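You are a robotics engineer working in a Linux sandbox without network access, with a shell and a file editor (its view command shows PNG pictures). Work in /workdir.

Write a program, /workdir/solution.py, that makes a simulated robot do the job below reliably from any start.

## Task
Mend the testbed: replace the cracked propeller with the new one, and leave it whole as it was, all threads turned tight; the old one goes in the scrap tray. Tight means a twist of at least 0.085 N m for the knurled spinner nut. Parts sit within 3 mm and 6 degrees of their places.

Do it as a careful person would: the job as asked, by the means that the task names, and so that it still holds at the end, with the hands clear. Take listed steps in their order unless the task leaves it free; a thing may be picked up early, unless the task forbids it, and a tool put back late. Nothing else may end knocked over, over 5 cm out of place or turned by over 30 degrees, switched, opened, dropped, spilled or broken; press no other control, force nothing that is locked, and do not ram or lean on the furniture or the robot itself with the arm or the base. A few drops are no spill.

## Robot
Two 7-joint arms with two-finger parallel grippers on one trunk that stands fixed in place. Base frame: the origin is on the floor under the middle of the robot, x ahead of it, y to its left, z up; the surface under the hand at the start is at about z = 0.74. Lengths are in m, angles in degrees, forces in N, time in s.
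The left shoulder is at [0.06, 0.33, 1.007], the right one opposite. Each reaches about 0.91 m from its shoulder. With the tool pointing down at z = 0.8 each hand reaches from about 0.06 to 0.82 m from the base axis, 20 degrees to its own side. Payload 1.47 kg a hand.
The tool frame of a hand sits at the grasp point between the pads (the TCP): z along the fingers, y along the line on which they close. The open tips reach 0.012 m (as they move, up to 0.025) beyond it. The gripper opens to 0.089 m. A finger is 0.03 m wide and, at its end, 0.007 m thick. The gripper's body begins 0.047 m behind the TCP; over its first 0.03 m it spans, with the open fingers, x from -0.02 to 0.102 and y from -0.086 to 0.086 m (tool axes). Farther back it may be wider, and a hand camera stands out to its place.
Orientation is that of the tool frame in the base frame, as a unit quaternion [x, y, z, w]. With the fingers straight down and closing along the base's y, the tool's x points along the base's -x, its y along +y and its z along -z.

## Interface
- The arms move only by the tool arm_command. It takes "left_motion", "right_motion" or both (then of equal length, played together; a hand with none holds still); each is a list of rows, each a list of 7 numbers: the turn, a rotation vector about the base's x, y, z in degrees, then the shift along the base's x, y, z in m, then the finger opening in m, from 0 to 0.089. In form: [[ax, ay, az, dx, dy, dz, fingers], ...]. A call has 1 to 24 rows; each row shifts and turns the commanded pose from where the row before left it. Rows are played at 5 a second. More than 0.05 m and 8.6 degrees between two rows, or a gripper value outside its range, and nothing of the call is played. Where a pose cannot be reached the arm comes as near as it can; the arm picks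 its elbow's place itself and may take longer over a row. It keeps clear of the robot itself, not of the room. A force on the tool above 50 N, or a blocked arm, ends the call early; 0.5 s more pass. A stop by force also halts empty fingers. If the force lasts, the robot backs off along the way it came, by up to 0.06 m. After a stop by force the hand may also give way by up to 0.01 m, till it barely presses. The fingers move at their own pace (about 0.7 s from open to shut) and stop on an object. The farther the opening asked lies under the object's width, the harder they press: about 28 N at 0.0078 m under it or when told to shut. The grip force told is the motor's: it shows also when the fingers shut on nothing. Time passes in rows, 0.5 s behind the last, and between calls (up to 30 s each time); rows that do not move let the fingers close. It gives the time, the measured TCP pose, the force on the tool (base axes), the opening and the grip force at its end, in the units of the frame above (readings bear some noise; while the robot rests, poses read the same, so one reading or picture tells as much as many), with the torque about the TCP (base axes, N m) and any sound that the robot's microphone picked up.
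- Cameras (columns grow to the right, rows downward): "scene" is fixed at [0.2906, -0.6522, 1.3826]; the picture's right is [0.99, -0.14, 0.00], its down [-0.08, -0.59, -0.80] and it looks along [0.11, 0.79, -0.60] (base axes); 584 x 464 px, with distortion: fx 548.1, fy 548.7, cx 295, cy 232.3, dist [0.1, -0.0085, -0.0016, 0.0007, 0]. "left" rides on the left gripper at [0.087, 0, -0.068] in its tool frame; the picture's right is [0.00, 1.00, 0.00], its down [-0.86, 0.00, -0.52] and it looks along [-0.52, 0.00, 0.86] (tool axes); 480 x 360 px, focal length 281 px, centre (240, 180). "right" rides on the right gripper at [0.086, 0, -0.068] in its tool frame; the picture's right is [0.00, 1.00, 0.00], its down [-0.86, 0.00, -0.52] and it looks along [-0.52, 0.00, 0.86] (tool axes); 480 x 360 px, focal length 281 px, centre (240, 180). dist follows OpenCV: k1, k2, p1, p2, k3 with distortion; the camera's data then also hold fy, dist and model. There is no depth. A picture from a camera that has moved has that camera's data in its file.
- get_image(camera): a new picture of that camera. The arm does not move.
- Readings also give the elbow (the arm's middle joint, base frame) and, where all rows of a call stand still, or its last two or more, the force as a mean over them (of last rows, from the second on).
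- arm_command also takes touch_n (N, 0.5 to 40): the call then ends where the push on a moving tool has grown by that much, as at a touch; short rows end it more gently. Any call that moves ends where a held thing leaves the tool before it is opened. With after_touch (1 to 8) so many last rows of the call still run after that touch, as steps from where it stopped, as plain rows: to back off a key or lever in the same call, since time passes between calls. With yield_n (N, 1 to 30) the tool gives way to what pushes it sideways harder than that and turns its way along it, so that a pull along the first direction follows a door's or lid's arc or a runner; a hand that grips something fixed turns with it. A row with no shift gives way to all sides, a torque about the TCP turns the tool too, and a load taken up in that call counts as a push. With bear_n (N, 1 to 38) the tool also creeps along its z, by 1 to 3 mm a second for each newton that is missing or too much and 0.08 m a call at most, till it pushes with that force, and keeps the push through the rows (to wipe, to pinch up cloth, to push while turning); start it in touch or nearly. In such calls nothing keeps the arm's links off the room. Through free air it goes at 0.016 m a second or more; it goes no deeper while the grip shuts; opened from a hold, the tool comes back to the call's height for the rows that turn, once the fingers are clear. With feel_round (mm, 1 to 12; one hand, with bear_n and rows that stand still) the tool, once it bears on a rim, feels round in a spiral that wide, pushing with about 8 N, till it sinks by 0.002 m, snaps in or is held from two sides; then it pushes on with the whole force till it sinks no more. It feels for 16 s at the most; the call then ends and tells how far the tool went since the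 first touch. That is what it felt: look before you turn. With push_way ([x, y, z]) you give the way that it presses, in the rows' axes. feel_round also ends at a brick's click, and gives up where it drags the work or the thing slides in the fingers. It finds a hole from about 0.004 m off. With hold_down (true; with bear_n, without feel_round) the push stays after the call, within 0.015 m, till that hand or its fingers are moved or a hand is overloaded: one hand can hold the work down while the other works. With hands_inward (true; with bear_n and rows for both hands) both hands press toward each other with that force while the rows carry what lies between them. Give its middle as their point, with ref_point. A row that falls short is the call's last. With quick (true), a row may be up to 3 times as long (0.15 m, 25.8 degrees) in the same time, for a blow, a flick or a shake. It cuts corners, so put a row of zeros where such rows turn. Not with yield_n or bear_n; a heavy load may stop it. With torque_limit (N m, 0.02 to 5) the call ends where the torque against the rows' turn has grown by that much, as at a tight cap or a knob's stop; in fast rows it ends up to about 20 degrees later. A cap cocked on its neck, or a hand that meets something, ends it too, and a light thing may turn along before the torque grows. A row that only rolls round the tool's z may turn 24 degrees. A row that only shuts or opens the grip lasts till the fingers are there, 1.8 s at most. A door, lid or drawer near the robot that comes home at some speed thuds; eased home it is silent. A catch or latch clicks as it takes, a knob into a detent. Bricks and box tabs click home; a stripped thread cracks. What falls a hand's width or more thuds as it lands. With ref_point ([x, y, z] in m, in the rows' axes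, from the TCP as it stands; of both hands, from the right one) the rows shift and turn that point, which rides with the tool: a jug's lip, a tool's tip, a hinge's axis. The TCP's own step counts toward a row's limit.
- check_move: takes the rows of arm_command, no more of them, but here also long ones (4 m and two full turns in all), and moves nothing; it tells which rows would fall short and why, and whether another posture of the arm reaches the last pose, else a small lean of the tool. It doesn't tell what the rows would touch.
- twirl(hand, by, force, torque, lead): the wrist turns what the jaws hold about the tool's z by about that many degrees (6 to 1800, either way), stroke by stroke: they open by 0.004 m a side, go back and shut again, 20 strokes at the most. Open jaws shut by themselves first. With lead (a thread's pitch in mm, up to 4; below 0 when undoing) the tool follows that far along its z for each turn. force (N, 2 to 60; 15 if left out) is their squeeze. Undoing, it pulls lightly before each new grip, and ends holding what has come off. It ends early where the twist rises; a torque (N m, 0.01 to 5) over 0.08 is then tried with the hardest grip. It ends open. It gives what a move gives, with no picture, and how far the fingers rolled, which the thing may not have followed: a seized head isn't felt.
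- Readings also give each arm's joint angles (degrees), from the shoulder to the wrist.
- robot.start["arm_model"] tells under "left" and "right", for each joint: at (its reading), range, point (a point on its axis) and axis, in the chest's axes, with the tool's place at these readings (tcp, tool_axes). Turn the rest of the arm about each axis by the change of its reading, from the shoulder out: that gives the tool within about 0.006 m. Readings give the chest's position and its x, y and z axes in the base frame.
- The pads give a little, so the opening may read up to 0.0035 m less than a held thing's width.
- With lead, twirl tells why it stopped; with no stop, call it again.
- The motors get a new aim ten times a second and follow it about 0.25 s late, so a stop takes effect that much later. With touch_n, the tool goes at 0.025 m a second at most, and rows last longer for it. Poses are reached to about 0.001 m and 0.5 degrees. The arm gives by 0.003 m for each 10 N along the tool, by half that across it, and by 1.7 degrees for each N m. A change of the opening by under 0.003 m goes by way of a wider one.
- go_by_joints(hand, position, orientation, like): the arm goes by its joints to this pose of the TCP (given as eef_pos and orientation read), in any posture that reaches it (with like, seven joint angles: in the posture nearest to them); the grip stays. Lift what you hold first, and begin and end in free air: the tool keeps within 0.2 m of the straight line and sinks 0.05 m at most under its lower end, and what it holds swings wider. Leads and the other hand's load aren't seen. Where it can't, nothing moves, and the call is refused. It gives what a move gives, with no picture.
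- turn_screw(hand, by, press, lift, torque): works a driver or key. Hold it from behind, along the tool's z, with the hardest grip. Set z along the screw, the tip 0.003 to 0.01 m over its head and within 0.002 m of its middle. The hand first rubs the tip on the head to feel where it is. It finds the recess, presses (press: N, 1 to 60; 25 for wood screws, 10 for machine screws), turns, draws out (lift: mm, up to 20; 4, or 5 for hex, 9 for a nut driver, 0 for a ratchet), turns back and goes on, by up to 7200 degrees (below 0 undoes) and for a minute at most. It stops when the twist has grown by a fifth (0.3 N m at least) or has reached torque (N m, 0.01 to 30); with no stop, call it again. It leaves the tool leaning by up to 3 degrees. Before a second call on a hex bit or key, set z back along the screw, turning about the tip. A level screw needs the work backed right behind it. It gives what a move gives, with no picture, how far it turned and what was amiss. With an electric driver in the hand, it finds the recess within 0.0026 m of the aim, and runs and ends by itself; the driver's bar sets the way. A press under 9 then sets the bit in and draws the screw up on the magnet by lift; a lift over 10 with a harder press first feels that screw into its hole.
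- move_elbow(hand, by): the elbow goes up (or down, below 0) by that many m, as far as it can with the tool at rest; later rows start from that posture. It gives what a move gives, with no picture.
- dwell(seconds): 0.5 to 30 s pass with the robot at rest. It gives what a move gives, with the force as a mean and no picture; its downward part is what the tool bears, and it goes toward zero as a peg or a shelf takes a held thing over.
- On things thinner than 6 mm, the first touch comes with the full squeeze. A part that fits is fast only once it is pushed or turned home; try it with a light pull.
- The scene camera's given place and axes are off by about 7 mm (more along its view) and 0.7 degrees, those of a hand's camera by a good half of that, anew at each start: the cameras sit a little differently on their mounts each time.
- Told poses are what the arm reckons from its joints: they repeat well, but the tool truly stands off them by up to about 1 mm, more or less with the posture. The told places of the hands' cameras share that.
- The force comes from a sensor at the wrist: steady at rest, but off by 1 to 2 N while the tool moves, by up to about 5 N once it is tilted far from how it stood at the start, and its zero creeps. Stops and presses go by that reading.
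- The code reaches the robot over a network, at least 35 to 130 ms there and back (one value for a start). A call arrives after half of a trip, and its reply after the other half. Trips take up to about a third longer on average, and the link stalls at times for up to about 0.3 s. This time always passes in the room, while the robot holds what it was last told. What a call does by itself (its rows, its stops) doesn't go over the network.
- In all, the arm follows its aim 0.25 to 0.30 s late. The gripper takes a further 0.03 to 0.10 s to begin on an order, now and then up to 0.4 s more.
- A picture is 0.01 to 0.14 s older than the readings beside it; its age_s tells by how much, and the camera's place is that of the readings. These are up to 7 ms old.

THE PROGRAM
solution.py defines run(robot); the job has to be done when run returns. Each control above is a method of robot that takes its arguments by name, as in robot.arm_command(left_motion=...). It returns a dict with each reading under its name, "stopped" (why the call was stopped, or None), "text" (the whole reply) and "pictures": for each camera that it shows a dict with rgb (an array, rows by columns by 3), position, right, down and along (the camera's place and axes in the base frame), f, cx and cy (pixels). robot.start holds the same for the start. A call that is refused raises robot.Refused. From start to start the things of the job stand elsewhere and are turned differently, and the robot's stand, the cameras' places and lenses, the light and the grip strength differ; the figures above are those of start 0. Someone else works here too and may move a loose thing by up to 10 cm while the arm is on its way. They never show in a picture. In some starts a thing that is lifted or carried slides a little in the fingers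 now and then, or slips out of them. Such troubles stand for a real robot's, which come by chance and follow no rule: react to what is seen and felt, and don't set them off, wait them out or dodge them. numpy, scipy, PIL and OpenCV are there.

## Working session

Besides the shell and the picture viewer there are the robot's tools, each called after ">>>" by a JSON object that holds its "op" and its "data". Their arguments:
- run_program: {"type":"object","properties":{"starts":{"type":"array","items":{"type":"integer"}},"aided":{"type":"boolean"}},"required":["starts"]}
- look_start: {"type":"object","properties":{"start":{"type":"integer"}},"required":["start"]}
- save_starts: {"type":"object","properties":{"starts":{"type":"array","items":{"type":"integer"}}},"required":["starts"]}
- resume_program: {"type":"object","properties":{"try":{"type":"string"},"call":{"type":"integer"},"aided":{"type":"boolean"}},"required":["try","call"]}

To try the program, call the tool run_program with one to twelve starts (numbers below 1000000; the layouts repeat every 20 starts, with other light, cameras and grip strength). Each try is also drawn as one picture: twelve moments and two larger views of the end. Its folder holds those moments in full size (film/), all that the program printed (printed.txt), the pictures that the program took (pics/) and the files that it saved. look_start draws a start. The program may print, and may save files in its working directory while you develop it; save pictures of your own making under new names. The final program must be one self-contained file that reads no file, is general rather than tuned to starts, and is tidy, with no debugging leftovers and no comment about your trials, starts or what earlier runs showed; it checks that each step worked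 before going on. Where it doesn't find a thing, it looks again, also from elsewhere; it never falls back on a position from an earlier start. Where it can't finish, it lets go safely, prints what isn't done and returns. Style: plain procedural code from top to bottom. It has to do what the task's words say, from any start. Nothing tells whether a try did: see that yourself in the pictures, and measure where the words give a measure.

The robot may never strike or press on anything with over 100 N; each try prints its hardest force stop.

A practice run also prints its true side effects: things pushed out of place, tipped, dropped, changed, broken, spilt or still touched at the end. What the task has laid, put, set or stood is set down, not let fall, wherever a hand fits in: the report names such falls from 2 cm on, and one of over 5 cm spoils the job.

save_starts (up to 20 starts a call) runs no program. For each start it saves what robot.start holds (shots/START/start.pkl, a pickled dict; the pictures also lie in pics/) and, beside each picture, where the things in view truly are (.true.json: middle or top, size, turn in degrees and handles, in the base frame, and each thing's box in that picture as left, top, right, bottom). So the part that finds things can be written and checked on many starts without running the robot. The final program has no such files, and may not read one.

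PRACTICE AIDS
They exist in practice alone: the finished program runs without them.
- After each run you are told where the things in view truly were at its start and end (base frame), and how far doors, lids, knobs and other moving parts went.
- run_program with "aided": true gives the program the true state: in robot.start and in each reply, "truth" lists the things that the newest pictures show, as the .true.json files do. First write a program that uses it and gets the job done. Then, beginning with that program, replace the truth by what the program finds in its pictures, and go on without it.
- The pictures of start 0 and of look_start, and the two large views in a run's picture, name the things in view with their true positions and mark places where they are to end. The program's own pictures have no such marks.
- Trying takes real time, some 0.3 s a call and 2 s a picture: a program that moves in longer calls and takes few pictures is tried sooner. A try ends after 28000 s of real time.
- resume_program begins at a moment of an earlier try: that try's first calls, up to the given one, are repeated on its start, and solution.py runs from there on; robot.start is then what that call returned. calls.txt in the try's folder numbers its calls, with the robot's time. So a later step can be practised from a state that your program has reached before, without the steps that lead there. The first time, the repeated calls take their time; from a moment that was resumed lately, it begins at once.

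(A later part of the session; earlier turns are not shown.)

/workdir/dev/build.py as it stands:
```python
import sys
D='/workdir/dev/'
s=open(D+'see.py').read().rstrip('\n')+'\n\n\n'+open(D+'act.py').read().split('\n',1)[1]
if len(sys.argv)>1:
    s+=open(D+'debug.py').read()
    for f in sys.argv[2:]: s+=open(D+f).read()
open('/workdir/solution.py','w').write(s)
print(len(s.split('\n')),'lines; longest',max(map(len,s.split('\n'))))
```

```bash
cd /workdir; wc -l dev/see.py dev/act.py dev/debug.py dev/build.py
```

```text
  294 dev/see.py
  611 dev/act.py
   74 dev/debug.py
    8 dev/build.py
  987 total
```

```bash
cd /workdir; cat dev/see.py
```

```text
"""Replace the cracked propeller of the motor testbed.

The left hand handles guard, nut and washer, the right hand the propellers. Things are found in the
hand cameras by laying their known outlines on the edges of a picture. Poses are 4 x 4 matrices in
the base frame, lengths are in m and angles in degrees; a part's origin is the middle of its foot.
"""
from types import SimpleNamespace

import cv2
import numpy as np
from numpy.linalg import inv, norm
from scipy.ndimage import gaussian_filter1d
from scipy.optimize import least_squares
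from scipy.spatial.transform import Rotation


class Mishap(Exception):
    """A step did not work."""


# ---------------------------------------------------------------- geometry

def nudge(step):
    """The pose given by a shift and a rotation vector."""
    pose = np.eye(4)
    pose[:3, :3] = cv2.Rodrigues(np.radians(np.array(step[3:6], float)))[0]
    pose[:3, 3] = step[:3]
    return pose


def frame(x=0.0, y=0.0, z=0.0, yaw=0.0):
    return nudge([x, y, z, 0, 0, yaw])


def difference(start, goal):
    """Shift and rotation vector, in the outer frame's axes, that lead from one pose to another."""
    turn = Rotation.from_matrix(goal[:3, :3] @ start[:3, :3].T)
    return goal[:3, 3] - start[:3, 3], turn.as_rotvec(degrees=True)


def mean_pose(poses):
    return poses[0] @ nudge(np.mean([np.r_[difference(np.eye(4), inv(poses[0]) @ pose)] for pose in poses], 0))


def apply(pose, points):
    return points @ pose[:3, :3].T + pose[:3, 3]


def heading(pose):
    return np.degrees(np.arctan2(pose[1, 0], pose[0, 0]))


def tilt(pose):
    return np.degrees(np.arccos(np.clip(pose[2, 2], -1, 1)))


def apart(one, other):
    return norm(one[:2, 3] - other[:2, 3])


def wrap(angle, period):
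    return (angle + period / 2) % period - period / 2


def at_height(pose, z):
    return frame(z=z - pose[2, 3]) @ pose


def ring(radius, z, x=0.0, y=0.0):
    turn = np.linspace(0, 2 * np.pi, 41)
    return np.c_[x + radius * np.cos(turn), y + radius * np.sin(turn), np.full(41, z)]


def rim(length, width, z, x=0.0, y=0.0):
    circle = np.c_[np.cos(np.arange(0, 2 * np.pi, 0.03)), np.sin(np.arange(0, 2 * np.pi, 0.03))]
    square = circle / np.abs(circle).max(1, keepdims=True)
    return np.c_[square * [length / 2, width / 2] + [x, y], np.full(len(square), z)]


def turned(*profile):
    return np.vstack([ring(radius, z) for radius, z in profile])


def slab(length, width, radius, *levels):
    return np.vstack([ring(radius, z, i * (length / 2 - radius), j * (width / 2 - radius))
                      for z in levels for i in (-1, 1) for j in (-1, 1)])


# ---------------------------------------------------------------- the things
# A shape is a convex body with the colour weights that are higher inside it, or a wire with None.
# level: height of the coloured body; period: the turn that leaves a thing alike; proof: the least
# agreement with a picture that counts as seen; floors: what it may stand on; grip: TCP over the
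# foot; width, opening: its own and the fingers' there; home: height of its foot on the testbed;
# bulk: points that the hand must keep clear of; toppled: its pose when it lies on its side.

TABLE, PLATE_TOP, TRAY_FLOOR, BLOCK_TOP, PIN_TOP, SHAFT_TOP = 0.74, 0.75, 0.744, 0.752, 0.803, 0.826
PLATE_WIDTH, WIRE_RADIUS, WIDEST = 0.1888, 0.0012, 0.089
ROUND = 1
PALE = np.ones(3) / 3
DOWN = np.diag([-1.0, 1, -1, 1])


def tint(hue):
    return np.cos(np.radians(hue - np.array([0, 120, 240])))


def propeller(name, hue, floor):
    blade = np.array([[9, 5.1, 7.4], [18, 7.7, 8], [30, 10.4, 8.4], [45, 9.8, 7.7], [60, 7.9, 7], [70, 5, 6.6],
                      [75.9, 1.6, 5.6], [75.9, -1.5, 5.4], [70, -4.2, 4.4], [60, -5.3, 4.2], [45, -6.1, 3],
                      [30, -6.3, 1.7], [9, -3.5, 2.1]]) / 1000
    return SimpleNamespace(name=name, hue=hue, level=0.005, period=180, proof=0.45, floors=(TABLE, floor),
                           grip=0.0265, width=0.0144, opening=0.032, home=0.802, bulk=rim(0.152, 0.02, 0.009),
                           shapes=[(blade, tint(hue)), (blade * [-1, -1, 1], tint(hue))])


FINGERS = [(np.array([(x, side * y, z) for x in (-0.015, 0.015) for y in (0.0463, 0.052) for z in (0, 0.0101)]
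                     + [(x, side * 0.044, z) for x in (-0.0135, 0.0135) for z in (-0.02, 0.0095)]), -PALE)
           for side in (-1, 1)]
WIRES = ([ring(0.043, 0.0605), ring(0.07, 0.0605), ring(0.092, 0.042), ring(0.092, 0.022)]
         + [apply(frame(yaw=yaw), np.array([[0.02, 0, 0.0607], [0.081, 0, 0.0607], [0.094, 0, 0.045]]))
            for yaw in range(0, 360, 45)])
EYELETS = [(ring(0.0052, 0.0017, x, y), None) for x in (-0.063, 0.063) for y in (-0.063, 0.063)]
KNOB = turned((0.012, 0.0646), (0.012, 0.0794), (0.0112, 0.0813), (0.0093, 0.0821))
SPINNER = turned((0.0087, 0.0008), (0.0088, 0.011), (0.0073, 0.016), (0.0052, 0.019), (0.0019, 0.0226))
TROUGH = np.vstack([slab(0.185, 0.08, 0.0085, 0), slab(0.19, 0.085, 0.0085, 0.0218)])

FIXTURES = np.vstack([rim(PLATE_WIDTH, PLATE_WIDTH, 0.01), ring(0.018, 0.06), ring(0.003, 0.086),
                      rim(0.024, 0.052, 0.035, 0, 0.042), rim(0.03, 0.026, 0.02, 0.035, -0.032)]
                     + [ring(0.006, 0.063, x, y) for x in (-0.063, 0.063) for y in (-0.063, 0.063)])
CAGE = np.vstack(WIRES + [KNOB] + [wire for wire, _ in EYELETS])

PLATE = SimpleNamespace(name="testbed", hue=-141, level=0.01, period=90, proof=0.3,
                        shapes=[(slab(PLATE_WIDTH, PLATE_WIDTH, 0.01, 0.0011, 0.01), tint(-141) - PALE / 2)])
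TRAY = SimpleNamespace(name="scrap tray", hue=0, level=0.02, period=180, proof=0.4, floors=(TABLE,),
                       bulk=rim(0.19, 0.085, 0.022), shapes=[(TROUGH, tint(0))])
GUARD = SimpleNamespace(name="guard", hue=18, level=0.073, period=90, proof=0.3, floors=(TABLE,),
                        grip=0.089, width=0.024, opening=0.05, home=0.792, bulk=CAGE,
                        shapes=[(KNOB, tint(18))] + [(wire, None) for wire in WIRES] + EYELETS)
NUT = SimpleNamespace(name="nut", hue=-97, level=0.009, period=ROUND, proof=0.42, floors=(TABLE,),
                      grip=0.0275, width=0.0175, opening=0.034, home=0.819, bulk=SPINNER,
                      toppled=nudge([0.014, 0, 0.0088, 0, -90, 0]), shapes=[(SPINNER, tint(-97))])
WASHER = SimpleNamespace(name="washer", hue=None, level=0.0082, period=ROUND, proof=0.6, floors=(TABLE,),
                         grip=0.027, width=0.018, opening=0.032, home=0.811, bulk=ring(0.009, 0.0082),
                         toppled=nudge([0.011, 0, 0.009, 0, -90, 0]),
                         shapes=[(ring(0.009, 0.0082), PALE), (ring(0.0027, 0.0082), -PALE)])
OLD = propeller("cracked propeller", 47, TRAY_FLOOR)
NEW = propeller("new propeller", 125, BLOCK_TOP)
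LOOSE = (TRAY, GUARD, NUT, WASHER, OLD, NEW)


# ---------------------------------------------------------------- pictures

def balance(rgb):
    """Colours as multiples of the table's, which is the commonest pale colour."""
    some = rgb[::3, ::3].reshape(-1, 3) + 1.0
    cast = np.log(some[:, [0, 2]] / some[:, [1]])
    count, reds, blues = np.histogram2d(*cast.T, 50, [[-0.4, 0.6], [-0.7, 0.3]], weights=some.min(1) ** 2)
    i, j = np.unravel_index(cv2.GaussianBlur(count, (0, 0), 1).argmax(), count.shape)
    table = norm(cast - [reds[i] + 0.01, blues[j] + 0.01], axis=1) < 0.08
    return (rgb / np.percentile(some[table], 75, axis=0)).astype(np.float32)


def make_view(picture, correction):
    told = np.eye(4)
    told[:3, :3] = Rotation.from_matrix(np.array([picture[k] for k in ("right", "down", "along")]).T).as_matrix()
    told[:3, 3] = picture["position"]
    return SimpleNamespace(rgb=balance(picture["rgb"]), told=told, camera=told @ correction, f=picture["f"],
                           centre=np.array([picture["cx"], picture["cy"]]) - 0.5)


def pixels(view, points):
    """Where points, given in the camera's frame, lie in the picture."""
    return points[..., :2] / np.maximum(points[..., 2:], 0.01) * view.f + view.centre


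def plan(view, around, z, span, cell):
    """The picture laid onto a level square: the cells' places and colours, black where out of view."""
    offsets = np.arange(-span, span, cell)
    x, y = np.meshgrid(around[0, 3] + offsets, around[1, 3] + offsets)
    places = np.dstack([x, y, np.full_like(x, z)])
    grid = pixels(view, apply(inv(view.camera), places)).clip(-9, 9999).astype(np.float32)
    return places, cv2.remap(view.rgb, grid, None, cv2.INTER_LINEAR)


def chroma(rgb):
    """Hue and saturation."""
    colour = rgb @ tint(0) + 1j * (rgb @ tint(90))
    return np.angle(colour, deg=True), np.abs(colour) / (rgb.max(-1) + 0.05)


def contour(view, shapes, pose):
    """Points on the outlines and wires, their normals in the picture and their colour weights."""
    points, normals, weights = [], [], []
    for corners, weight in shapes:
        flat = pixels(view, apply(pose, corners))
        if weight is not None:
            order = cv2.convexHull(flat.astype(np.float32), returnPoints=False)[:, 0]
            order = np.r_[order, order[0]]
            corners, flat = corners[order], flat[order]
        sides = np.diff(flat, axis=0)
        run = np.r_[0, np.cumsum(norm(sides, axis=1))]
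        marks = np.linspace(0, run[-1], int(np.clip(run[-1] / 3, 16, 150)), endpoint=False) + 0.3
        index = np.clip(np.searchsorted(run, marks) - 1, 0, len(sides) - 1)
        points.append(np.column_stack([np.interp(marks, run, column) for column in corners.T]))
        normals.append(sides[index, ::-1] * [1, -1] / np.diff(run)[index, None].clip(1e-9))
        weights.append(np.tile(np.zeros(3) if weight is None else weight, (len(marks), 1)))
    return np.vstack(points), np.vstack(normals), np.vstack(weights)


def match(view, shapes, pose, reach):
    """For each contour point the clearest edge or wire within reach (pixels), and how clear it is (0 to 1)."""
    points, normals, weights = contour(view, shapes, pose)
    depth, flat = apply(pose, points)[:, 2:], pixels(view, apply(pose, points))
    along = np.arange(-reach - 8, reach + 8.1, 0.5)
    grid = (flat[:, None] + along[:, None] * normals[:, None]).clip(-9, 9999).astype(np.float32)
    profile = cv2.remap(view.rgb, grid, None, cv2.INTER_LINEAR, borderMode=cv2.BORDER_REPLICATE)
    slope = gaussian_filter1d(profile, 1.6, axis=1, order=1)
    rows, middle = np.arange(len(flat))[:, None], np.flatnonzero(np.abs(along) <= reach + 0.5)
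    half = np.rint(2 * WIRE_RADIUS * view.f / depth.clip(0.06)).astype(int).clip(3, 12)
    change = norm(slope, axis=2)
    wire = np.minimum(change[rows, middle - half], change[rows, middle + half])
    edge = -np.einsum("ntc,nc->nt", slope[:, middle], weights)
    response = np.where(weights.any(1)[:, None], edge, wire)
    best = response[:, 1:-1].argmax(1)
    before, peak, after = response[rows, best[:, None] + np.arange(3)].T
    best = best + np.clip((after - before) / np.maximum(4 * peak - 2 * before - 2 * after, 1e-9), -0.5, 0.5)
    in_view = (np.abs(flat - view.centre) < view.centre - 3).all(1)
    return points, normals, flat, best / 2 - reach, np.clip(40 * peak - 0.2, 0, 1) * in_view


def solve(terms, spread, reaches):
    """The parameters, of the given prior spread, that lay each (view, shapes, placing) on its edges."""
    free = np.diag(spread)[:, np.array(spread) > 0]
    scaled = np.zeros(free.shape[1])
    for reach in reaches:
        matches = [match(view, shapes, placing(free @ scaled), reach) for view, shapes, placing in terms]

        def misses(trial):
            costs = [trial]
            for (view, _, placing), (points, normals, flat, offset, clear) in zip(terms, matches):
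                moved = pixels(view, apply(placing(free @ trial), points)) - flat
                miss = ((moved * normals).sum(1) - offset) * 4 / reach
                costs.append(np.sign(miss) * np.sqrt(clear * np.log1p(miss ** 2)))
            return np.concatenate(costs)

        scaled = least_squares(misses, scaled, max_nfev=8).x
    return free @ scaled


def agreement(view, shapes, pose):
    """The share of the contour that lies on a clear edge or wire."""
    *_, offset, clear = match(view, shapes, inv(view.camera) @ pose, 3)
    return np.mean(clear * np.exp(-(offset / 1.5) ** 2))


def fit(view, shapes, guesses, spread, reaches=(6, 3, 2)):
    """Refine each guess within the spread (in the part's axes); the best pose and its agreement."""
    poses = []
    for guess in guesses:
        seen = inv(view.camera) @ guess
        poses.append(guess @ nudge(solve([(view, shapes, lambda step: seen @ nudge(step))], spread, reaches)))
    shares = [agreement(view, shapes, pose) for pose in poses]
    return poses[np.argmax(shares)], max(shares)


def spot(view, part, around, z, span):
    """Rough poses of the likeliest patches, by colour and footprint, for a part whose foot is at z."""
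    bodies = [corners for corners, weight in part.shapes if weight is not None]
    size = max(norm(corners[:, :2], axis=1).max() for corners in bodies)
    cell = 0.002 if size > 0.05 else 0.001
    places, rgb = plan(view, around, z + part.level, span + size, cell)
    hue, saturation = chroma(rgb)
    half = int(size / cell) + 6
    scores, yaws = [], range(0, part.period, 5)
    for yaw in yaws:
        prints = np.zeros((len(bodies), 2 * half + 1, 2 * half + 1), np.float32)
        for canvas, corners in zip(prints, bodies):
            outline = np.rint(apply(frame(yaw=yaw), corners)[:, :2] / cell * (0.85 if size < 0.05 else 1)) + half
            cv2.fillConvexPoly(canvas, cv2.convexHull(outline.astype(np.int32)), 1)
        if part.hue is None:
            face, hole = prints[0] - cv2.dilate(prints[1], np.ones((3, 3))), prints[1]
            pale = np.log(rgb.min(2) + 0.1)
            mean, square, centre = (cv2.filter2D(image, -1, kernel / kernel.sum())
                                    for image, kernel in ((pale, face), (pale ** 2, face), (pale, hole)))
            scores.append(mean - centre - 2 * np.sqrt(np.abs(square - mean ** 2)) + 0.3)
        else:
            body = prints.max(0)
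            rim = cv2.dilate(body, np.ones((11, 11))) - cv2.dilate(body, np.ones((5, 5)))
            coloured = (np.abs(wrap(hue - part.hue, 360)) < 13) & (saturation > 0.2)
            scores.append(cv2.filter2D(coloured.astype(np.float32), -1, body / body.sum() - rim / rim.sum()))
    best = np.max(scores, 0)
    rows, columns = np.nonzero((best == cv2.dilate(best, np.ones((half, half)))) & (best > 0.25))
    return [frame(*places[i, j, :2], z, yaws[np.argmax([score[i, j] for score in scores])])
            for i, j in sorted(zip(rows, columns), key=lambda cell: -best[cell])[:4]]
```

```bash
cd /workdir; cat dev/act.py
```

```text
from see import *
# ---------------------------------------------------------------- moving
# An arm keeps its commanded pose (aim), the part that it holds and that part's pose in the tool's
# frame (hold). Both arms share the scene: the testbed's pose (bed) and where each part was last seen.
# A hand works with its camera looking outward, a quarter turn to its own side, where the wrist is free.

CRUISE, CARRY = 0.92, 0.843


def make_arm(robot, scene, name, side):
    arm = SimpleNamespace(robot=robot, scene=scene, name=name, side=side, reading=robot.start, opening=WIDEST,
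                          held=None, hold=None, mark=None, mount=None, correction=np.eye(4), tries=0)
    arm.aim = measured(arm)
    return arm


def measured(arm):
    pose = frame(*arm.reading[arm.name + "_eef_pos"])
    pose[:3, :3] = Rotation.from_quat(arm.reading[arm.name + "_orientation"]).as_matrix()
    return pose


def call(arm, control, **arguments):
    """Use one of the robot's controls; why it stopped early, if it did."""
    arm.reading = getattr(arm.robot, control)(**arguments)
    return arm.reading["stopped"] or ""


def row(arm, shift, turn):
    return [float(value) for value in (*turn, *shift, arm.opening)]


def play(arm, shift, turn, count, **options):
    """Spread a shift and a turn over so many rows."""
    rows = [row(arm, np.divide(shift, count), np.divide(turn, count))] * count
    for done in range(0, count, 24):
        stop = call(arm, "arm_command", **{arm.name + "_motion": rows[done:done + 24]}, **options)
        if stop:
            return stop
    return ""


def grip(arm, opening):
    arm.opening = opening
    play(arm, np.zeros(3), np.zeros(3), 1)


def gripping(arm, part):
    return abs(arm.reading[arm.name + "_grip_width"] - part.width) < 0.003


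def unwind(arm, goal):
    """Roll the long way round where the short way would run the wrist into its stop."""
    roll = difference(arm.aim, goal)[1][2]
    wrist = arm.reading[arm.name + "_joint angles"][6] + arm.side * roll
    if abs(roll) > 20 and abs(wrist) > 180:
        roll -= arm.side * 360 * np.sign(wrist)
        if play(arm, np.zeros(3), [0, 0, roll], int(abs(roll) / 20) + 1):
            raise Mishap("the wrist was stopped")
        arm.aim = arm.aim @ frame(yaw=-roll)


def move(arm, goal, pace=0.04, touch=None):
    """Go straight to a pose; with touch (N), stop at a contact and tell whether there was one."""
    unwind(arm, goal)
    shift, turn = difference(arm.aim, goal)
    count = int(max(norm(shift) / (min(pace, 0.012) if arm.held else pace), norm(turn) / 8)) + 1
    stop = play(arm, shift, turn, count, **({"touch_n": touch} if touch else {}))
    left, skew = difference(measured(arm), goal)
    if arm.held and not gripping(arm, arm.held):
        raise Mishap(f"the {arm.held.name} has slipped out")
    if touch and "as much as was asked" in stop:
        arm.aim = frame(*-shift * (left @ shift) / max(shift @ shift, 1e-9)) @ goal
        return True
    if stop or norm(left) > 0.004 or norm(skew) > 2.5:
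        arm.aim = measured(arm)
        raise Mishap(f"the {arm.name} hand did not get there: {stop or 'out of reach'}")
    arm.aim = goal
    return False


def ease(arm, goal, touch=8):
    """Go slowly along a way that ought to be free."""
    if move(arm, goal, pace=0.005, touch=touch):
        raise Mishap(f"the {arm.name} hand met something on its way")


def plumb(tool):
    """The tool's pose, swung about its closing line till it points down."""
    return frame(*tool[:3, 3], heading(tool @ frame(yaw=90)) - 90) @ DOWN


def travel(arm, goal):
    """Rise clear of the work if the way is long, go across, and come down with care."""
    shift, turn = difference(arm.aim, goal)
    far = norm(shift[:2]) > 0.01 or norm(turn) > 10
    clear = CARRY + arm.held.grip if arm.held else CRUISE
    if far and arm.aim[2, 3] < clear - 0.002:
        move(arm, at_height(arm.aim, clear), pace=0.015)
    above = at_height(goal, max(goal[2, 3], min(arm.aim[2, 3], CRUISE + 0.02)))
    if far and max(tilt(arm.aim @ DOWN), tilt(goal @ DOWN)) > 30:
        move(arm, plumb(arm.aim))
        move(arm, plumb(above))
    move(arm, above)
    if above[2, 3] > goal[2, 3]:
        ease(arm, goal)


def outward(arm, place, z, back=0.0):
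    """The tool's pose at a height over a place, drawn back so that the camera sees more of it."""
    return frame(*place[:2, 3], z, 90 * arm.side) @ frame(x=-back) @ DOWN


def withdraw(arm):
    travel(arm, frame(0.28, arm.side * 0.48, 1.08, arm.side * 140) @ DOWN)


def clearance(arm, part, tool):
    """How near fingers and hand, in this pose, come to the testbed and to the other things."""
    places = arm.scene.places
    points = [apply(places[other.name], other.bulk) for other in LOOSE if other is not part and other.name in places]
    x, y, z = apply(inv(tool), np.vstack(points + [apply(arm.scene.bed, FIXTURES)])).T
    fingers = np.max([abs(x) - 0.015, abs(y) - part.opening / 2 - 0.02 + z / 2, z - 0.025], 0)
    body = np.max([-0.03 - x, x - 0.102, abs(y) - 0.086, z + 0.047], 0)
    return np.minimum(fingers, body).min()


# ---------------------------------------------------------------- looking

def look(arm):
    """A picture of the hand's camera at rest."""
    call(arm, "dwell", seconds=0.5)
    view = make_view(arm.robot.get_image(camera=arm.name)["pictures"][arm.name], arm.correction)
    if arm.mount is None:
        view.tool = measured(arm)
    else:
        view.tool = view.told @ inv(arm.mount)
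        arm.aim = mean_pose([arm.aim, view.tool])
    return view


def find_testbed(arm):
    """The testbed's rough pose, from where the hand stands or else from along the table."""
    for station in (arm.aim, frame(0.35, 0.2, 1.1) @ DOWN, frame(0.35, 0.0, 1.1) @ DOWN):
        move(arm, station)
        view = look(arm)
        guesses = spot(view, PLATE, station, TABLE, 0.4)
        if guesses:
            pose, share = fit(view, PLATE.shapes, guesses, [0.01, 0.01, 0.01, 0, 0, 5], (12, 8, 4, 2))
            if share > 0.4:
                return frame(*pose[:2, 3], TABLE, wrap(heading(pose), 90))
    raise Mishap("the testbed was not found")


def calibrate(arm):
    """Find how the hand's camera truly sits, from the open fingers and the testbed's plate."""
    arm.opening, bed, views = WIDEST, arm.scene.bed, []
    for back, z in ((0.04, 1.0), (0.03, 0.97), (0.025, 0.94)):
        travel(arm, outward(arm, bed, z, back))
        views.append(look(arm))
    mount = mean_pose([inv(view.tool) @ view.told for view in views])

    def fingers(start):
        return [(view, FINGERS, lambda step: inv(mount @ start @ nudge(step))) for view in views]

    def plate(view):
        return view, PLATE.shapes, lambda step: inv(view.told @ rough @ nudge(step)) @ bed @ frame(*step[6:])

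    rough = nudge(solve(fingers(np.eye(4)), [0.005, 0.005, 0.008, 0, 0, 0], (20, 20, 12, 6, 3)))
    views[0].camera = views[0].told @ rough
    bed, _ = fit(views[0], PLATE.shapes, [bed], [0.01, 0.01, 0, 0, 0, 5], (12, 8, 4))
    step = solve(fingers(rough) + [plate(view) for view in views],
                 [0.003] * 3 + [0.4] * 3 + [0.005, 0.005, 0.0002, 2], (6, 4, 3, 2, 2))
    correction, bed = rough @ nudge(step), bed @ frame(*step[6:])
    views[0].camera = views[0].told @ correction
    if min(agreement(views[0], PLATE.shapes, bed), agreement(views[0], FINGERS, views[0].told @ inv(mount))) < 0.2:
        raise Mishap(f"the {arm.name} camera could not be calibrated")
    arm.mount, arm.correction, arm.scene.bed = mount, correction, at_height(bed, TABLE)


def find_axis(arm, view):
    """Place the testbed anew, as the arm's error changes with its posture."""
    pose, share = fit(view, PLATE.shapes, [arm.scene.bed], [0.002, 0.002, 0.0002, 0, 0, 0.3], (4, 2, 2))
    if share > PLATE.proof:
        arm.scene.bed = at_height(pose, TABLE)


def seat(arm, part):
    """Where a part belongs on the testbed."""
    return at_height(arm.scene.bed, part.home) @ frame(yaw=arm.scene.blades if part in (OLD, NEW) else 90)


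def sits(arm, part, pose):
    error = inv(seat(arm, part)) @ pose
    return norm(error[:3, 3]) < 0.003 and tilt(error) < 4 and abs(wrap(heading(error), part.period)) < 4


def mounted(arm, pose):
    return apart(pose, arm.scene.bed) < 0.015 and pose[2, 3] > PLATE_TOP + 0.02


def lying(pose):
    return tilt(pose) > 45


def floors(arm, part, pose):
    """The heights at which a part may stand in this place."""
    offset = np.abs((inv(arm.scene.bed) @ pose)[:2, 3]).max()
    if offset > PLATE_WIDTH / 2:
        return part.floors
    return () if part is TRAY else (part.home,) if offset < 0.015 else (PLATE_TOP,)


def refine_small(arm, view, part, guess):
    """The pose near a guess that suits a round part best: on the shaft, on its foot or on its side."""
    if mounted(arm, guess):
        heights = [frame(z=lift) @ seat(arm, part) for lift in (0, 0.004, 0.008, 0.012)]
        pose, share = fit(view, part.shapes, heights, [0.0002, 0.0002, 0.003, 0, 0, 0])
        return seat(arm, part) if sits(arm, part, pose) else pose, share
    if lying(guess):
        guess = guess @ frame(z=part.level) @ frame(x=-part.toppled[2, 3]) @ nudge([0, 0, 0, 0, 90, 0])
    pose, share = fit(view, part.shapes, [guess], [0.003, 0.003, 0, 0, 0, 0])
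    middle = frame(x=part.level - part.toppled[0, 3]) @ part.toppled
    shapes = [(apply(middle, corners), weight) for corners, weight in part.shapes]
    fallen, fallen_share = fit(view, shapes, [guess @ frame(yaw=yaw) for yaw in range(0, 360, 30)],
                               [0.003, 0.003, 0, 0, 0, 15])
    return (fallen @ middle, fallen_share) if fallen_share > share + 0.05 else (pose, share)


def refine_large(view, part, guess):
    if part is GUARD:
        knob, _ = fit(view, part.shapes[:1], [guess], [0.005, 0.005, 0, 0, 0, 0])
        guess = max((knob @ frame(yaw=yaw) for yaw in range(45)), key=lambda pose: agreement(view, part.shapes, pose))
    pose, share = fit(view, part.shapes, [guess], [0.003, 0.003, 0.0005, 0.5, 0.5, 3])
    if part is GUARD:
        pose = max((pose, pose @ frame(yaw=45)), key=lambda pose: agreement(view, EYELETS, pose))
    return pose, share


def find(arm, view, part, around, span):
    """The pose of a part that lies free near the given one, or None if it is not seen."""
    def refine(guess):
        return refine_small(arm, view, part, guess) if part.period == ROUND else refine_large(view, part, guess)

    if apart(view.tool, arm.scene.bed) < 0.03:
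        find_axis(arm, view)
    pose, share = refine(around)
    if part.period != ROUND or share < part.proof:
        heights = part.floors + (() if part is TRAY else (PLATE_TOP, part.home))
        others = [refine(guess) for z in heights for guess in spot(view, part, around, z, span)
                  if z in floors(arm, part, guess)]
        pose, share = max([(pose, share)] + others, key=lambda found: found[1])
    return pose if share >= part.proof else None


def approach(arm, part, pose):
    """The level pose at a part's foot, turned the way that the hand had best take it."""
    def turned_by(swing):
        return frame(*pose[:3, 3], arm.side * swing)

    def merit(swing):
        room = clearance(arm, part, turned_by(swing) @ frame(z=part.grip) @ DOWN)
        return min(room, 0.008) - 2e-5 * abs(swing - 30 - (60 + 70 * arm.tries) % 180)

    if part.period != ROUND:
        return turned_by(np.clip(60 + wrap(arm.side * heading(pose) - 60, part.period), -12, 135))
    if lying(pose):
        return pose @ inv(part.toppled)
    return turned_by(90 if mounted(arm, pose) else max(range(15, 271, 15), key=merit))


def search(arm, part):
    """Look over the table from one station after another."""
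    for back, aside, swing in ((0.08, 0.08, 90), (0.08, -0.12, 90), (0.14, 0.02, 20), (0.14, 0.18, 20),
                               (0.08, -0.02, 200), (0.08, -0.3, 90)):
        station = arm.scene.bed @ frame(-back, arm.side * aside, 0.22, arm.side * swing)
        try:
            travel(arm, station @ DOWN)
        except Mishap:
            if arm.held and not gripping(arm, arm.held):
                raise
        pose = find(arm, look(arm), part, at_height(station, TABLE), 0.3)
        if pose is not None:
            return pose
    raise Mishap(f"the {part.name} was not found")


def locate(arm, part):
    """Hover over a part till it is seen where it was seen before; its pose."""
    places = arm.scene.places
    hover = frame(x=-0.03, z=0.16) if part is TRAY else frame(z=part.grip + 0.035)
    for _ in range(5):
        last = places.pop(part.name) if part.name in places else search(arm, part)
        travel(arm, approach(arm, part, last) @ hover @ DOWN)
        pose = find(arm, look(arm), part, last, 0.12)
        if pose is not None:
            places[part.name] = pose
            shift, turn = difference(arm.aim, approach(arm, part, pose) @ hover @ DOWN)
            if norm(shift) < 0.009 and norm(turn) < 20:
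                return pose
    raise Mishap(f"the {part.name} could not be made out")


def in_hand(view, part, hold):
    """A part's pose in the tool's frame, allowing for a slide from the given one, and its agreement."""
    if part.period == ROUND:
        slides, spread = [frame(z=z) for z in (0, -0.004, 0.004)], [0, 0, 0.003, 0, 0, 0]
    else:
        steps = np.diag([0.005, 0, 0.005, 0, 5, 5])[[0, 2, 4, 5]]
        slides = [frame(z=0.012) @ nudge(step) @ frame(z=-0.012) for step in (np.zeros(6), *steps, *-steps)]
        spread = [0.003, 0.001, 0.003, 0.5, 3, 3]
    pose, share = fit(view, part.shapes, [view.tool @ slide @ hold for slide in slides], spread, (8, 5, 3, 2))
    return inv(view.tool) @ pose, share


def check_hold(arm, view):
    """Follow a slide of the held part; a small round one shows only that it slid, not how."""
    hold, share = in_hand(view, arm.held, arm.hold)
    if arm.held.period == ROUND:
        if abs(hold[2, 3] - arm.mark[2, 3]) > 0.002:
            raise Mishap(f"the {arm.held.name} has slid in the fingers")
    elif share < arm.held.proof:
        raise Mishap(f"the {arm.held.name} is not seen in the fingers")
    else:
        arm.hold = hold


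def free_spot(arm, wish, radius):
    """The place nearest to the wished one where the table is bare within the radius."""
    for higher in (0, 0.05):
        travel(arm, outward(arm, wish, TABLE + 0.06 + 2 * radius + higher, radius / 2 + higher))
        places, rgb = plan(look(arm), wish, TABLE, radius + 0.08, 0.002)
        shade = np.log(cv2.GaussianBlur(rgb.mean(2), (0, 0), 0.8) + 0.02)
        bare = (chroma(cv2.blur(rgb, (3, 3)))[1] < 0.2) & (shade > -1.2) & (norm(np.gradient(shade), axis=0) < 0.07)
        room = cv2.distanceTransform(np.pad(bare, 1).astype(np.uint8), cv2.DIST_L2, 5)[1:-1, 1:-1] * 0.002
        spots = places[room >= radius]
        if len(spots):
            return frame(*spots[norm(spots - wish[:3, 3], axis=1).argmin()], 90 * arm.side)
    raise Mishap("there is no free room on the table")


# ---------------------------------------------------------------- handling

SQUEEZE, PITCH, TIGHT, LEAN = 0.01, 0.8, 0.15, 23


def twirl(arm, by, **options):
    arm.opening = NUT.opening
    stop = call(arm, "twirl", hand=arm.name, by=by, force=20, lead=PITCH * float(np.sign(by)), **options)
    arm.aim = measured(arm)
    return stop


def unscrew(arm):
    """Undo the nut between the fingers till it comes off in them."""
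    height = arm.aim[2, 3]
    for _ in range(6):
        stop = twirl(arm, -1800)
        if "come off" in stop:
            arm.opening = NUT.width - SQUEEZE
            return
        if stop:
            raise Mishap(f"undoing the nut stopped: {stop}")
        height = min(height + 0.002, SHAFT_TOP - 0.002 + NUT.grip)
        ease(arm, at_height(arm.aim, height))
    raise Mishap("the nut does not come off")


def grasp(arm, part):
    """Take a part from wherever it lies and lift it clear."""
    arm.opening = part.opening
    pose = locate(arm, part)
    level = approach(arm, part, pose)
    goal = level @ frame(z=part.grip) @ DOWN
    hold = inv(goal) @ pose
    if not lying(pose):
        hold = hold @ frame(yaw=part.period * round((heading(level) - heading(pose)) / part.period))
    move(arm, at_height(goal, arm.aim[2, 3]))
    if move(arm, goal, pace=0.004, touch=4):
        move(arm, frame(z=0.002) @ arm.aim)
    arm.mark, share = in_hand(look(arm), part, hold)
    if (arm.aim[2, 3] > goal[2, 3] + 0.007 or norm(arm.mark[:3, 3] - hold[:3, 3]) > 0.004
            or (part.period != ROUND and share < part.proof)):
        raise Mishap(f"the {part.name} is not between the fingers")
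    grip(arm, part.width - SQUEEZE)
    if not gripping(arm, part):
        grip(arm, part.opening)
        raise Mishap(f"the fingers missed the {part.name}")
    if part is NUT and mounted(arm, pose):
        unscrew(arm)
    arm.held, arm.hold = part, hold
    del arm.scene.places[part.name]
    ease(arm, frame(z=0.026 if mounted(arm, pose) else 0.015) @ arm.aim, touch=15)


def foot(arm):
    return (arm.aim @ arm.hold)[2, 3]


def release(arm, place):
    part, arm.held = arm.held, None
    arm.scene.places[part.name] = place
    grip(arm, part.opening)


def set_down(arm, place):
    """Lower the held part till it stands in that place, and let go."""
    travel(arm, frame(z=0.03) @ place @ inv(arm.hold))
    if arm.held.period != ROUND:
        check_hold(arm, look(arm))
    travel(arm, frame(z=0.012) @ place @ inv(arm.hold))
    touched = move(arm, frame(z=-0.012) @ place @ inv(arm.hold), pace=0.0015, touch=3)
    if not touched or foot(arm) > place[2, 3] + 0.009:
        raise Mishap(f"the {arm.held.name} did not come to rest")
    release(arm, frame(*place[:3, 3], heading(place)))


def leaning(arm, place):
    """For a part held on its side: a pose from which it falls onto its foot, and which the hand can reach."""
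    def merit(pose):
        return min(clearance(arm, arm.held, pose @ inv(arm.hold)), 0.01) - 1e-5 * abs(wrap(heading(pose) - 110, 360))

    poses = [place @ frame(yaw=yaw) @ nudge([0, 0, 0, 0, -LEAN, 0]) for yaw in range(0, 360, 20)]
    for pose in sorted(poses, key=merit, reverse=True)[:10]:
        goal = pose @ inv(arm.hold)
        above = at_height(goal, arm.aim[2, 3])
        move(arm, plumb(above))
        rows = [row(arm, *difference(arm.aim, above)), row(arm, *difference(above, goal))]
        if "every row is in reach" in arm.robot.check_move(**{arm.name + "_motion": rows})["text"]:
            return pose
    raise Mishap(f"the {arm.held.name} cannot be stood up")


def park(arm):
    """Stand the held nut or washer on the table before the testbed."""
    place = free_spot(arm, arm.scene.bed @ frame(-0.145, 0.05), 0.037)
    set_down(arm, leaning(arm, place) if lying(DOWN @ arm.hold) else place)


def pick(arm, part):
    """Get a part into the hand upright."""
    for _ in range(3):
        if arm.held is not part:
            grasp(arm, part)
        if not lying(DOWN @ arm.hold):
            return
        park(arm)
    raise Mishap(f"the {part.name} does not stand")


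def take_off(arm, part):
    """Take a part off the testbed and stand it on the table."""
    pick(arm, part)
    if part is GUARD:
        set_down(arm, arm.scene.rests[part.name])
    else:
        park(arm)
    if mounted(arm, locate(arm, part)):
        raise Mishap(f"the {part.name} is still on the testbed")


def scrap(arm):
    """Lay the cracked propeller in the tray."""
    pick(arm, OLD)
    arm.scene.rests[OLD.name] = at_height(approach(arm, TRAY, locate(arm, TRAY)), TRAY_FLOOR)
    set_down(arm, arm.scene.rests[OLD.name])
    pose = locate(arm, OLD)
    corners = apply(inv(locate(arm, TRAY)) @ pose, np.vstack([corners for corners, _ in OLD.shapes]))
    if (np.abs(corners).max(0) > TROUGH.max(0)).any():
        raise Mishap("the cracked propeller does not lie in the tray")


def sight(arm):
    view = look(arm)
    find_axis(arm, view)
    check_hold(arm, view)


def insert(arm, part):
    """Bring a part over the shaft or the pins, line it up by sight and lower it till it bears."""
    pick(arm, part)
    for z in (CARRY, (PIN_TOP if part is GUARD else SHAFT_TOP) + 0.005):
        travel(arm, at_height(seat(arm, part), z) @ inv(arm.hold))
        sight(arm)
    travel(arm, at_height(seat(arm, part), z) @ inv(arm.hold))
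    move(arm, frame(z=-0.008) @ seat(arm, part) @ inv(arm.hold), pace=0.0015, touch=3)
    if foot(arm) > part.home + 0.002:
        stop = play(arm, np.zeros(3), np.zeros(3), 2, bear_n=5, feel_round=4)
        arm.aim = measured(arm)
        if not gripping(arm, part) or foot(arm) > part.home + (0.008 if "it sank" in stop else 0.003):
            raise Mishap(f"the {part.name} does not go on")
    if part is GUARD:
        sight(arm)
        if not sits(arm, part, arm.aim @ arm.hold):
            raise Mishap("the guard has missed its pins")


def put_on(arm, part):
    insert(arm, part)
    release(arm, seat(arm, part))
    if not sits(arm, part, locate(arm, part)):
        raise Mishap(f"the {part.name} does not sit right")


def screw_on(arm):
    """Start the nut on its thread, take it anew and turn it tight, with the fingertips over the washer."""
    insert(arm, NUT)
    arm.held, arm.scene.places[NUT.name] = None, arm.aim @ arm.hold
    twirl(arm, 360)
    if not mounted(arm, locate(arm, NUT)):
        raise Mishap("the nut did not stay on the shaft")
    goal = frame(z=0.002) @ seat(arm, NUT) @ frame(z=NUT.grip) @ DOWN
    travel(arm, goal)
    for _ in range(5):
        stop = twirl(arm, 1800, torque=TIGHT)
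        if stop:
            break
        ease(arm, at_height(arm.aim, goal[2, 3]))
    if not sits(arm, NUT, locate(arm, NUT)) or "rose to the torque" not in stop:
        raise Mishap("the nut is not down and tight")


# ---------------------------------------------------------------- the job

def recover(arm):
    """After a mishap get clear of the work, and park a small part so as to grip it anew."""
    call(arm, "dwell", seconds=2)
    arm.aim, part = measured(arm), arm.held
    if part and not gripping(arm, part):
        arm.held = None
    if not arm.held:
        grip(arm, max(arm.opening, part.opening if part else NUT.opening))
    if arm.aim[2, 3] < CRUISE:
        move(arm, frame(z=0.025) @ arm.aim, pace=0.005, touch=15)
    if arm.held and part.period == ROUND:
        park(arm)


def attempt(step, arm, *arguments):
    """Do a step, and do it again after a mishap."""
    for arm.tries in range(6):
        try:
            if arm.tries:
                recover(arm)
            return step(arm, *arguments)
        except (Mishap, arm.robot.Refused) as mishap:
            print(f"Mishap: {mishap}")
    raise Mishap("a step failed again and again")


def let_go(arm):
    """Put down what the hand still holds, and take the hand away."""
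    recover(arm)
    if arm.held:
        place = arm.scene.rests[arm.held.name]
        travel(arm, frame(z=0.04) @ place @ inv(arm.hold))
        move(arm, frame(z=-0.03) @ place @ inv(arm.hold), pace=0.0015, touch=3)
        release(arm, place)
    withdraw(arm)


def run(robot):
    scene = SimpleNamespace(bed=None, blades=-90, places={}, rests={})
    left, right = make_arm(robot, scene, "left", 1), make_arm(robot, scene, "right", -1)
    to_do = ["take off guard, nut and washer", "lay the cracked propeller in the tray",
             "fit the new propeller, the washer and the nut", "fit the guard"]
    try:
        attempt(withdraw, right)
        scene.bed = attempt(find_testbed, left)
        attempt(calibrate, left)
        scene.places = {part.name: seat(left, part) for part in (GUARD, NUT, WASHER, OLD)}
        scene.rests[GUARD.name] = attempt(free_spot, left, scene.bed @ frame(-0.04, 0.205), 0.098)
        attempt(take_off, left, GUARD)
        scene.blades = wrap(heading(inv(scene.bed) @ attempt(locate, left, OLD)) + 90, 180) - 90
        attempt(take_off, left, NUT)
        attempt(take_off, left, WASHER)
        attempt(withdraw, left)
        to_do.pop(0)

        attempt(calibrate, right)
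        scene.rests[NEW.name] = approach(right, NEW, attempt(locate, right, NEW))
        scene.rests[OLD.name] = approach(right, TRAY, attempt(locate, right, TRAY))
        attempt(scrap, right)
        to_do.pop(0)

        for tries in range(3):
            if tries:
                attempt(take_off, left, NUT)
                attempt(take_off, left, WASHER)
                attempt(withdraw, left)
            attempt(put_on, right, NEW)
            attempt(withdraw, right)
            attempt(put_on, left, WASHER)
            attempt(screw_on, left)
            if sits(left, NEW, attempt(locate, left, NEW)):
                break
        else:
            raise Mishap("the new propeller does not stay in line")
        to_do.pop(0)

        attempt(put_on, left, GUARD)
        to_do = ["take the hand away"]
        attempt(withdraw, left)
        print("The testbed is mended.")
    except Mishap as mishap:
        print(f"Stopped: {mishap}. Not done: {'; '.join(to_do)}.")
        for arm in (left, right):
            try:
                let_go(arm)
            except (Mishap, robot.Refused) as trouble:
                print(f"The {arm.name} hand is not clear: {trouble}")
```

```bash
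cd /workdir; cat dev/debug.py; cat dev/build.py
```

```text
# ================================================================ DEBUG TAIL
import pickle as _pickle, builtins as _b, time as _time, traceback as _tb
np.set_printoptions(suppress=True, precision=1, linewidth=200)
_S = {'n': 0, 'truth': {}, 'clock': 0}
_NAME = {'guard': 'wire guard', 'nut': 'knurled spinner nut', 'washer': 'thick washer'}
def _log(*a):
    with open('out.txt', 'a') as f: _b.print('%6.1f' % _S['clock'], *a, file=f)
def print(*a):
    _log('PRINT', *a); _b.print(*a)
class _Rec:
    def __init__(self, robot): self.robot = robot; self.start = robot.start; self.Refused = robot.Refused
    def __getattr__(self, name):
        def call(**kw):
            r = getattr(self.robot, name)(**kw); _S['n'] += 1
            _S['clock'] = r.get('clock', _S['clock'])
            _S['truth'] = {**_S['truth'], **{t['name']: t for t in r.get('truth', [])}}
            h = kw.get('hand') or ('left' if 'left_motion' in kw else 'right')
            extra = [l.replace("the force on the tool changed by as much as was asked; the commanded pose now lies on the row's line, as far along as the tool got", 'touch') for l in r.get('text', '').split('\n') if l and not l.startswith(('left_', 'right_', 'chest', 'clock', 'left joints', 'right joints'))]
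            if name == 'check_move': _log('   check', extra)
            elif extra and name != 'get_image':
                _log('   #%d' % _S['n'], name, r[h + '_eef_pos'], 'w', r[h + '_grip_width'], 'F', r[h + '_ft_force'], [e[:170] for e in extra], [round(a) for a in r[h + '_joint angles']] if name == 'twirl' else '')
            if name == 'get_image': _S['pic'] = r['pictures'][kw['camera']]
            return r
        return call
def _true(part):
    t = _S['truth'].get(_NAME.get(part.name, part.name))
    return t and frame(*t['centre'][:2], t['foot_top_z'][0], t['yaw'])
def _p(pose, part=None):
    if pose is None: return 'None'
    s = '(%.4f %.4f %.4f y%.1f t%.1f)' % (*pose[:3, 3], heading(pose), tilt(pose))
    T = part and _true(part)
    if T is not None: s += ' err %s y%.1f' % ((pose[:3, 3] - T[:3, 3]) * 1000, wrap(heading(pose) - heading(T), part.period))
    t = part and _S['truth'].get(_NAME.get(part.name, part.name))
    if t and t['tilt'] > 3: s += ' TRUE %s y%s t%s' % (t['centre'], t['yaw'], t['tilt'])
    return s
_fit = fit
def fit(*a, **k):
    r = _fit(*a, **k); _S['share'] = r[1]; return r
_look = look
def look(arm):
    v = _look(arm); n = 'v%03d' % _S['n']; _S['view'] = n
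    _pickle.dump(dict(pic=_S['pic'], correction=arm.correction, tool=v.tool, bed=arm.scene.bed, hold=arm.hold, held=arm.held and arm.held.name, hand=arm.name, truth=_S['truth']), open(n + '.pkl', 'wb'))
    cv2.imwrite(n + '.png', _S['pic']['rgb'][..., ::-1])
    return v
_find = find
def find(arm, view, part, *a):
    t = _time.process_time(); r = _find(arm, view, part, *a)
    _S['share'] = 0 if r is None else agreement(view, part.shapes, r)
    _log('   find', _S['view'], part.name, _p(r, part), 'q %.2f' % _S['share'], '%.1fs' % (_time.process_time() - t)); return r
_find_axis = find_axis
def find_axis(arm, view):
    _find_axis(arm, view); _log('   axis', _S['view'], _p(arm.scene.bed), 'q %.2f' % _S['share'])
_in_hand = in_hand
def in_hand(view, part, hold):
    r = _in_hand(view, part, hold); d, a = difference(hold, r[0])
    _log('   hand', _S['view'], part.name, 'd', d * 1000, a, 'q %.2f' % r[1], _p(view.tool @ r[0], part)); return r
def _trace(name):
    f = globals()[name]
    def g(arm, *a):
        _log('#%d' % _S['n'], name, arm.name, *[getattr(x, 'name', '') for x in a])
        r = f(arm, *a)
        if name in ('free_spot', 'find_testbed', 'leaning'): _log('   ->', _p(r))
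        if name in ('sits', 'in_tray'): _log('   ->', r)
        if name == 'calibrate': _log('   ->', _p(arm.scene.bed), np.r_[difference(np.eye(4), arm.correction)] * [1000, 1000, 1000, 1, 1, 1])
        return r
    globals()[name] = g
for _n in 'find_testbed calibrate free_spot search grasp set_down insert leaning screw_on recover let_go withdraw'.split(): _trace(_n)
_run = run
def run(robot):
    try: _run(_Rec(robot))
    except Exception:
        _log(_tb.format_exc()); raise
import sys
D='/workdir/dev/'
s=open(D+'see.py').read().rstrip('\n')+'\n\n\n'+open(D+'act.py').read().split('\n',1)[1]
if len(sys.argv)>1:
    s+=open(D+'debug.py').read()
    for f in sys.argv[2:]: s+=open(D+f).read()
open('/workdir/solution.py','w').write(s)
print(len(s.split('\n')),'lines; longest',max(map(len,s.split('\n'))))
```

```bash
cd /workdir/dev; python3 build.py debug; python3 -c "import ast;ast.parse(open('/workdir/solution.py').read())"
```

```text
981 lines; longest 309
```

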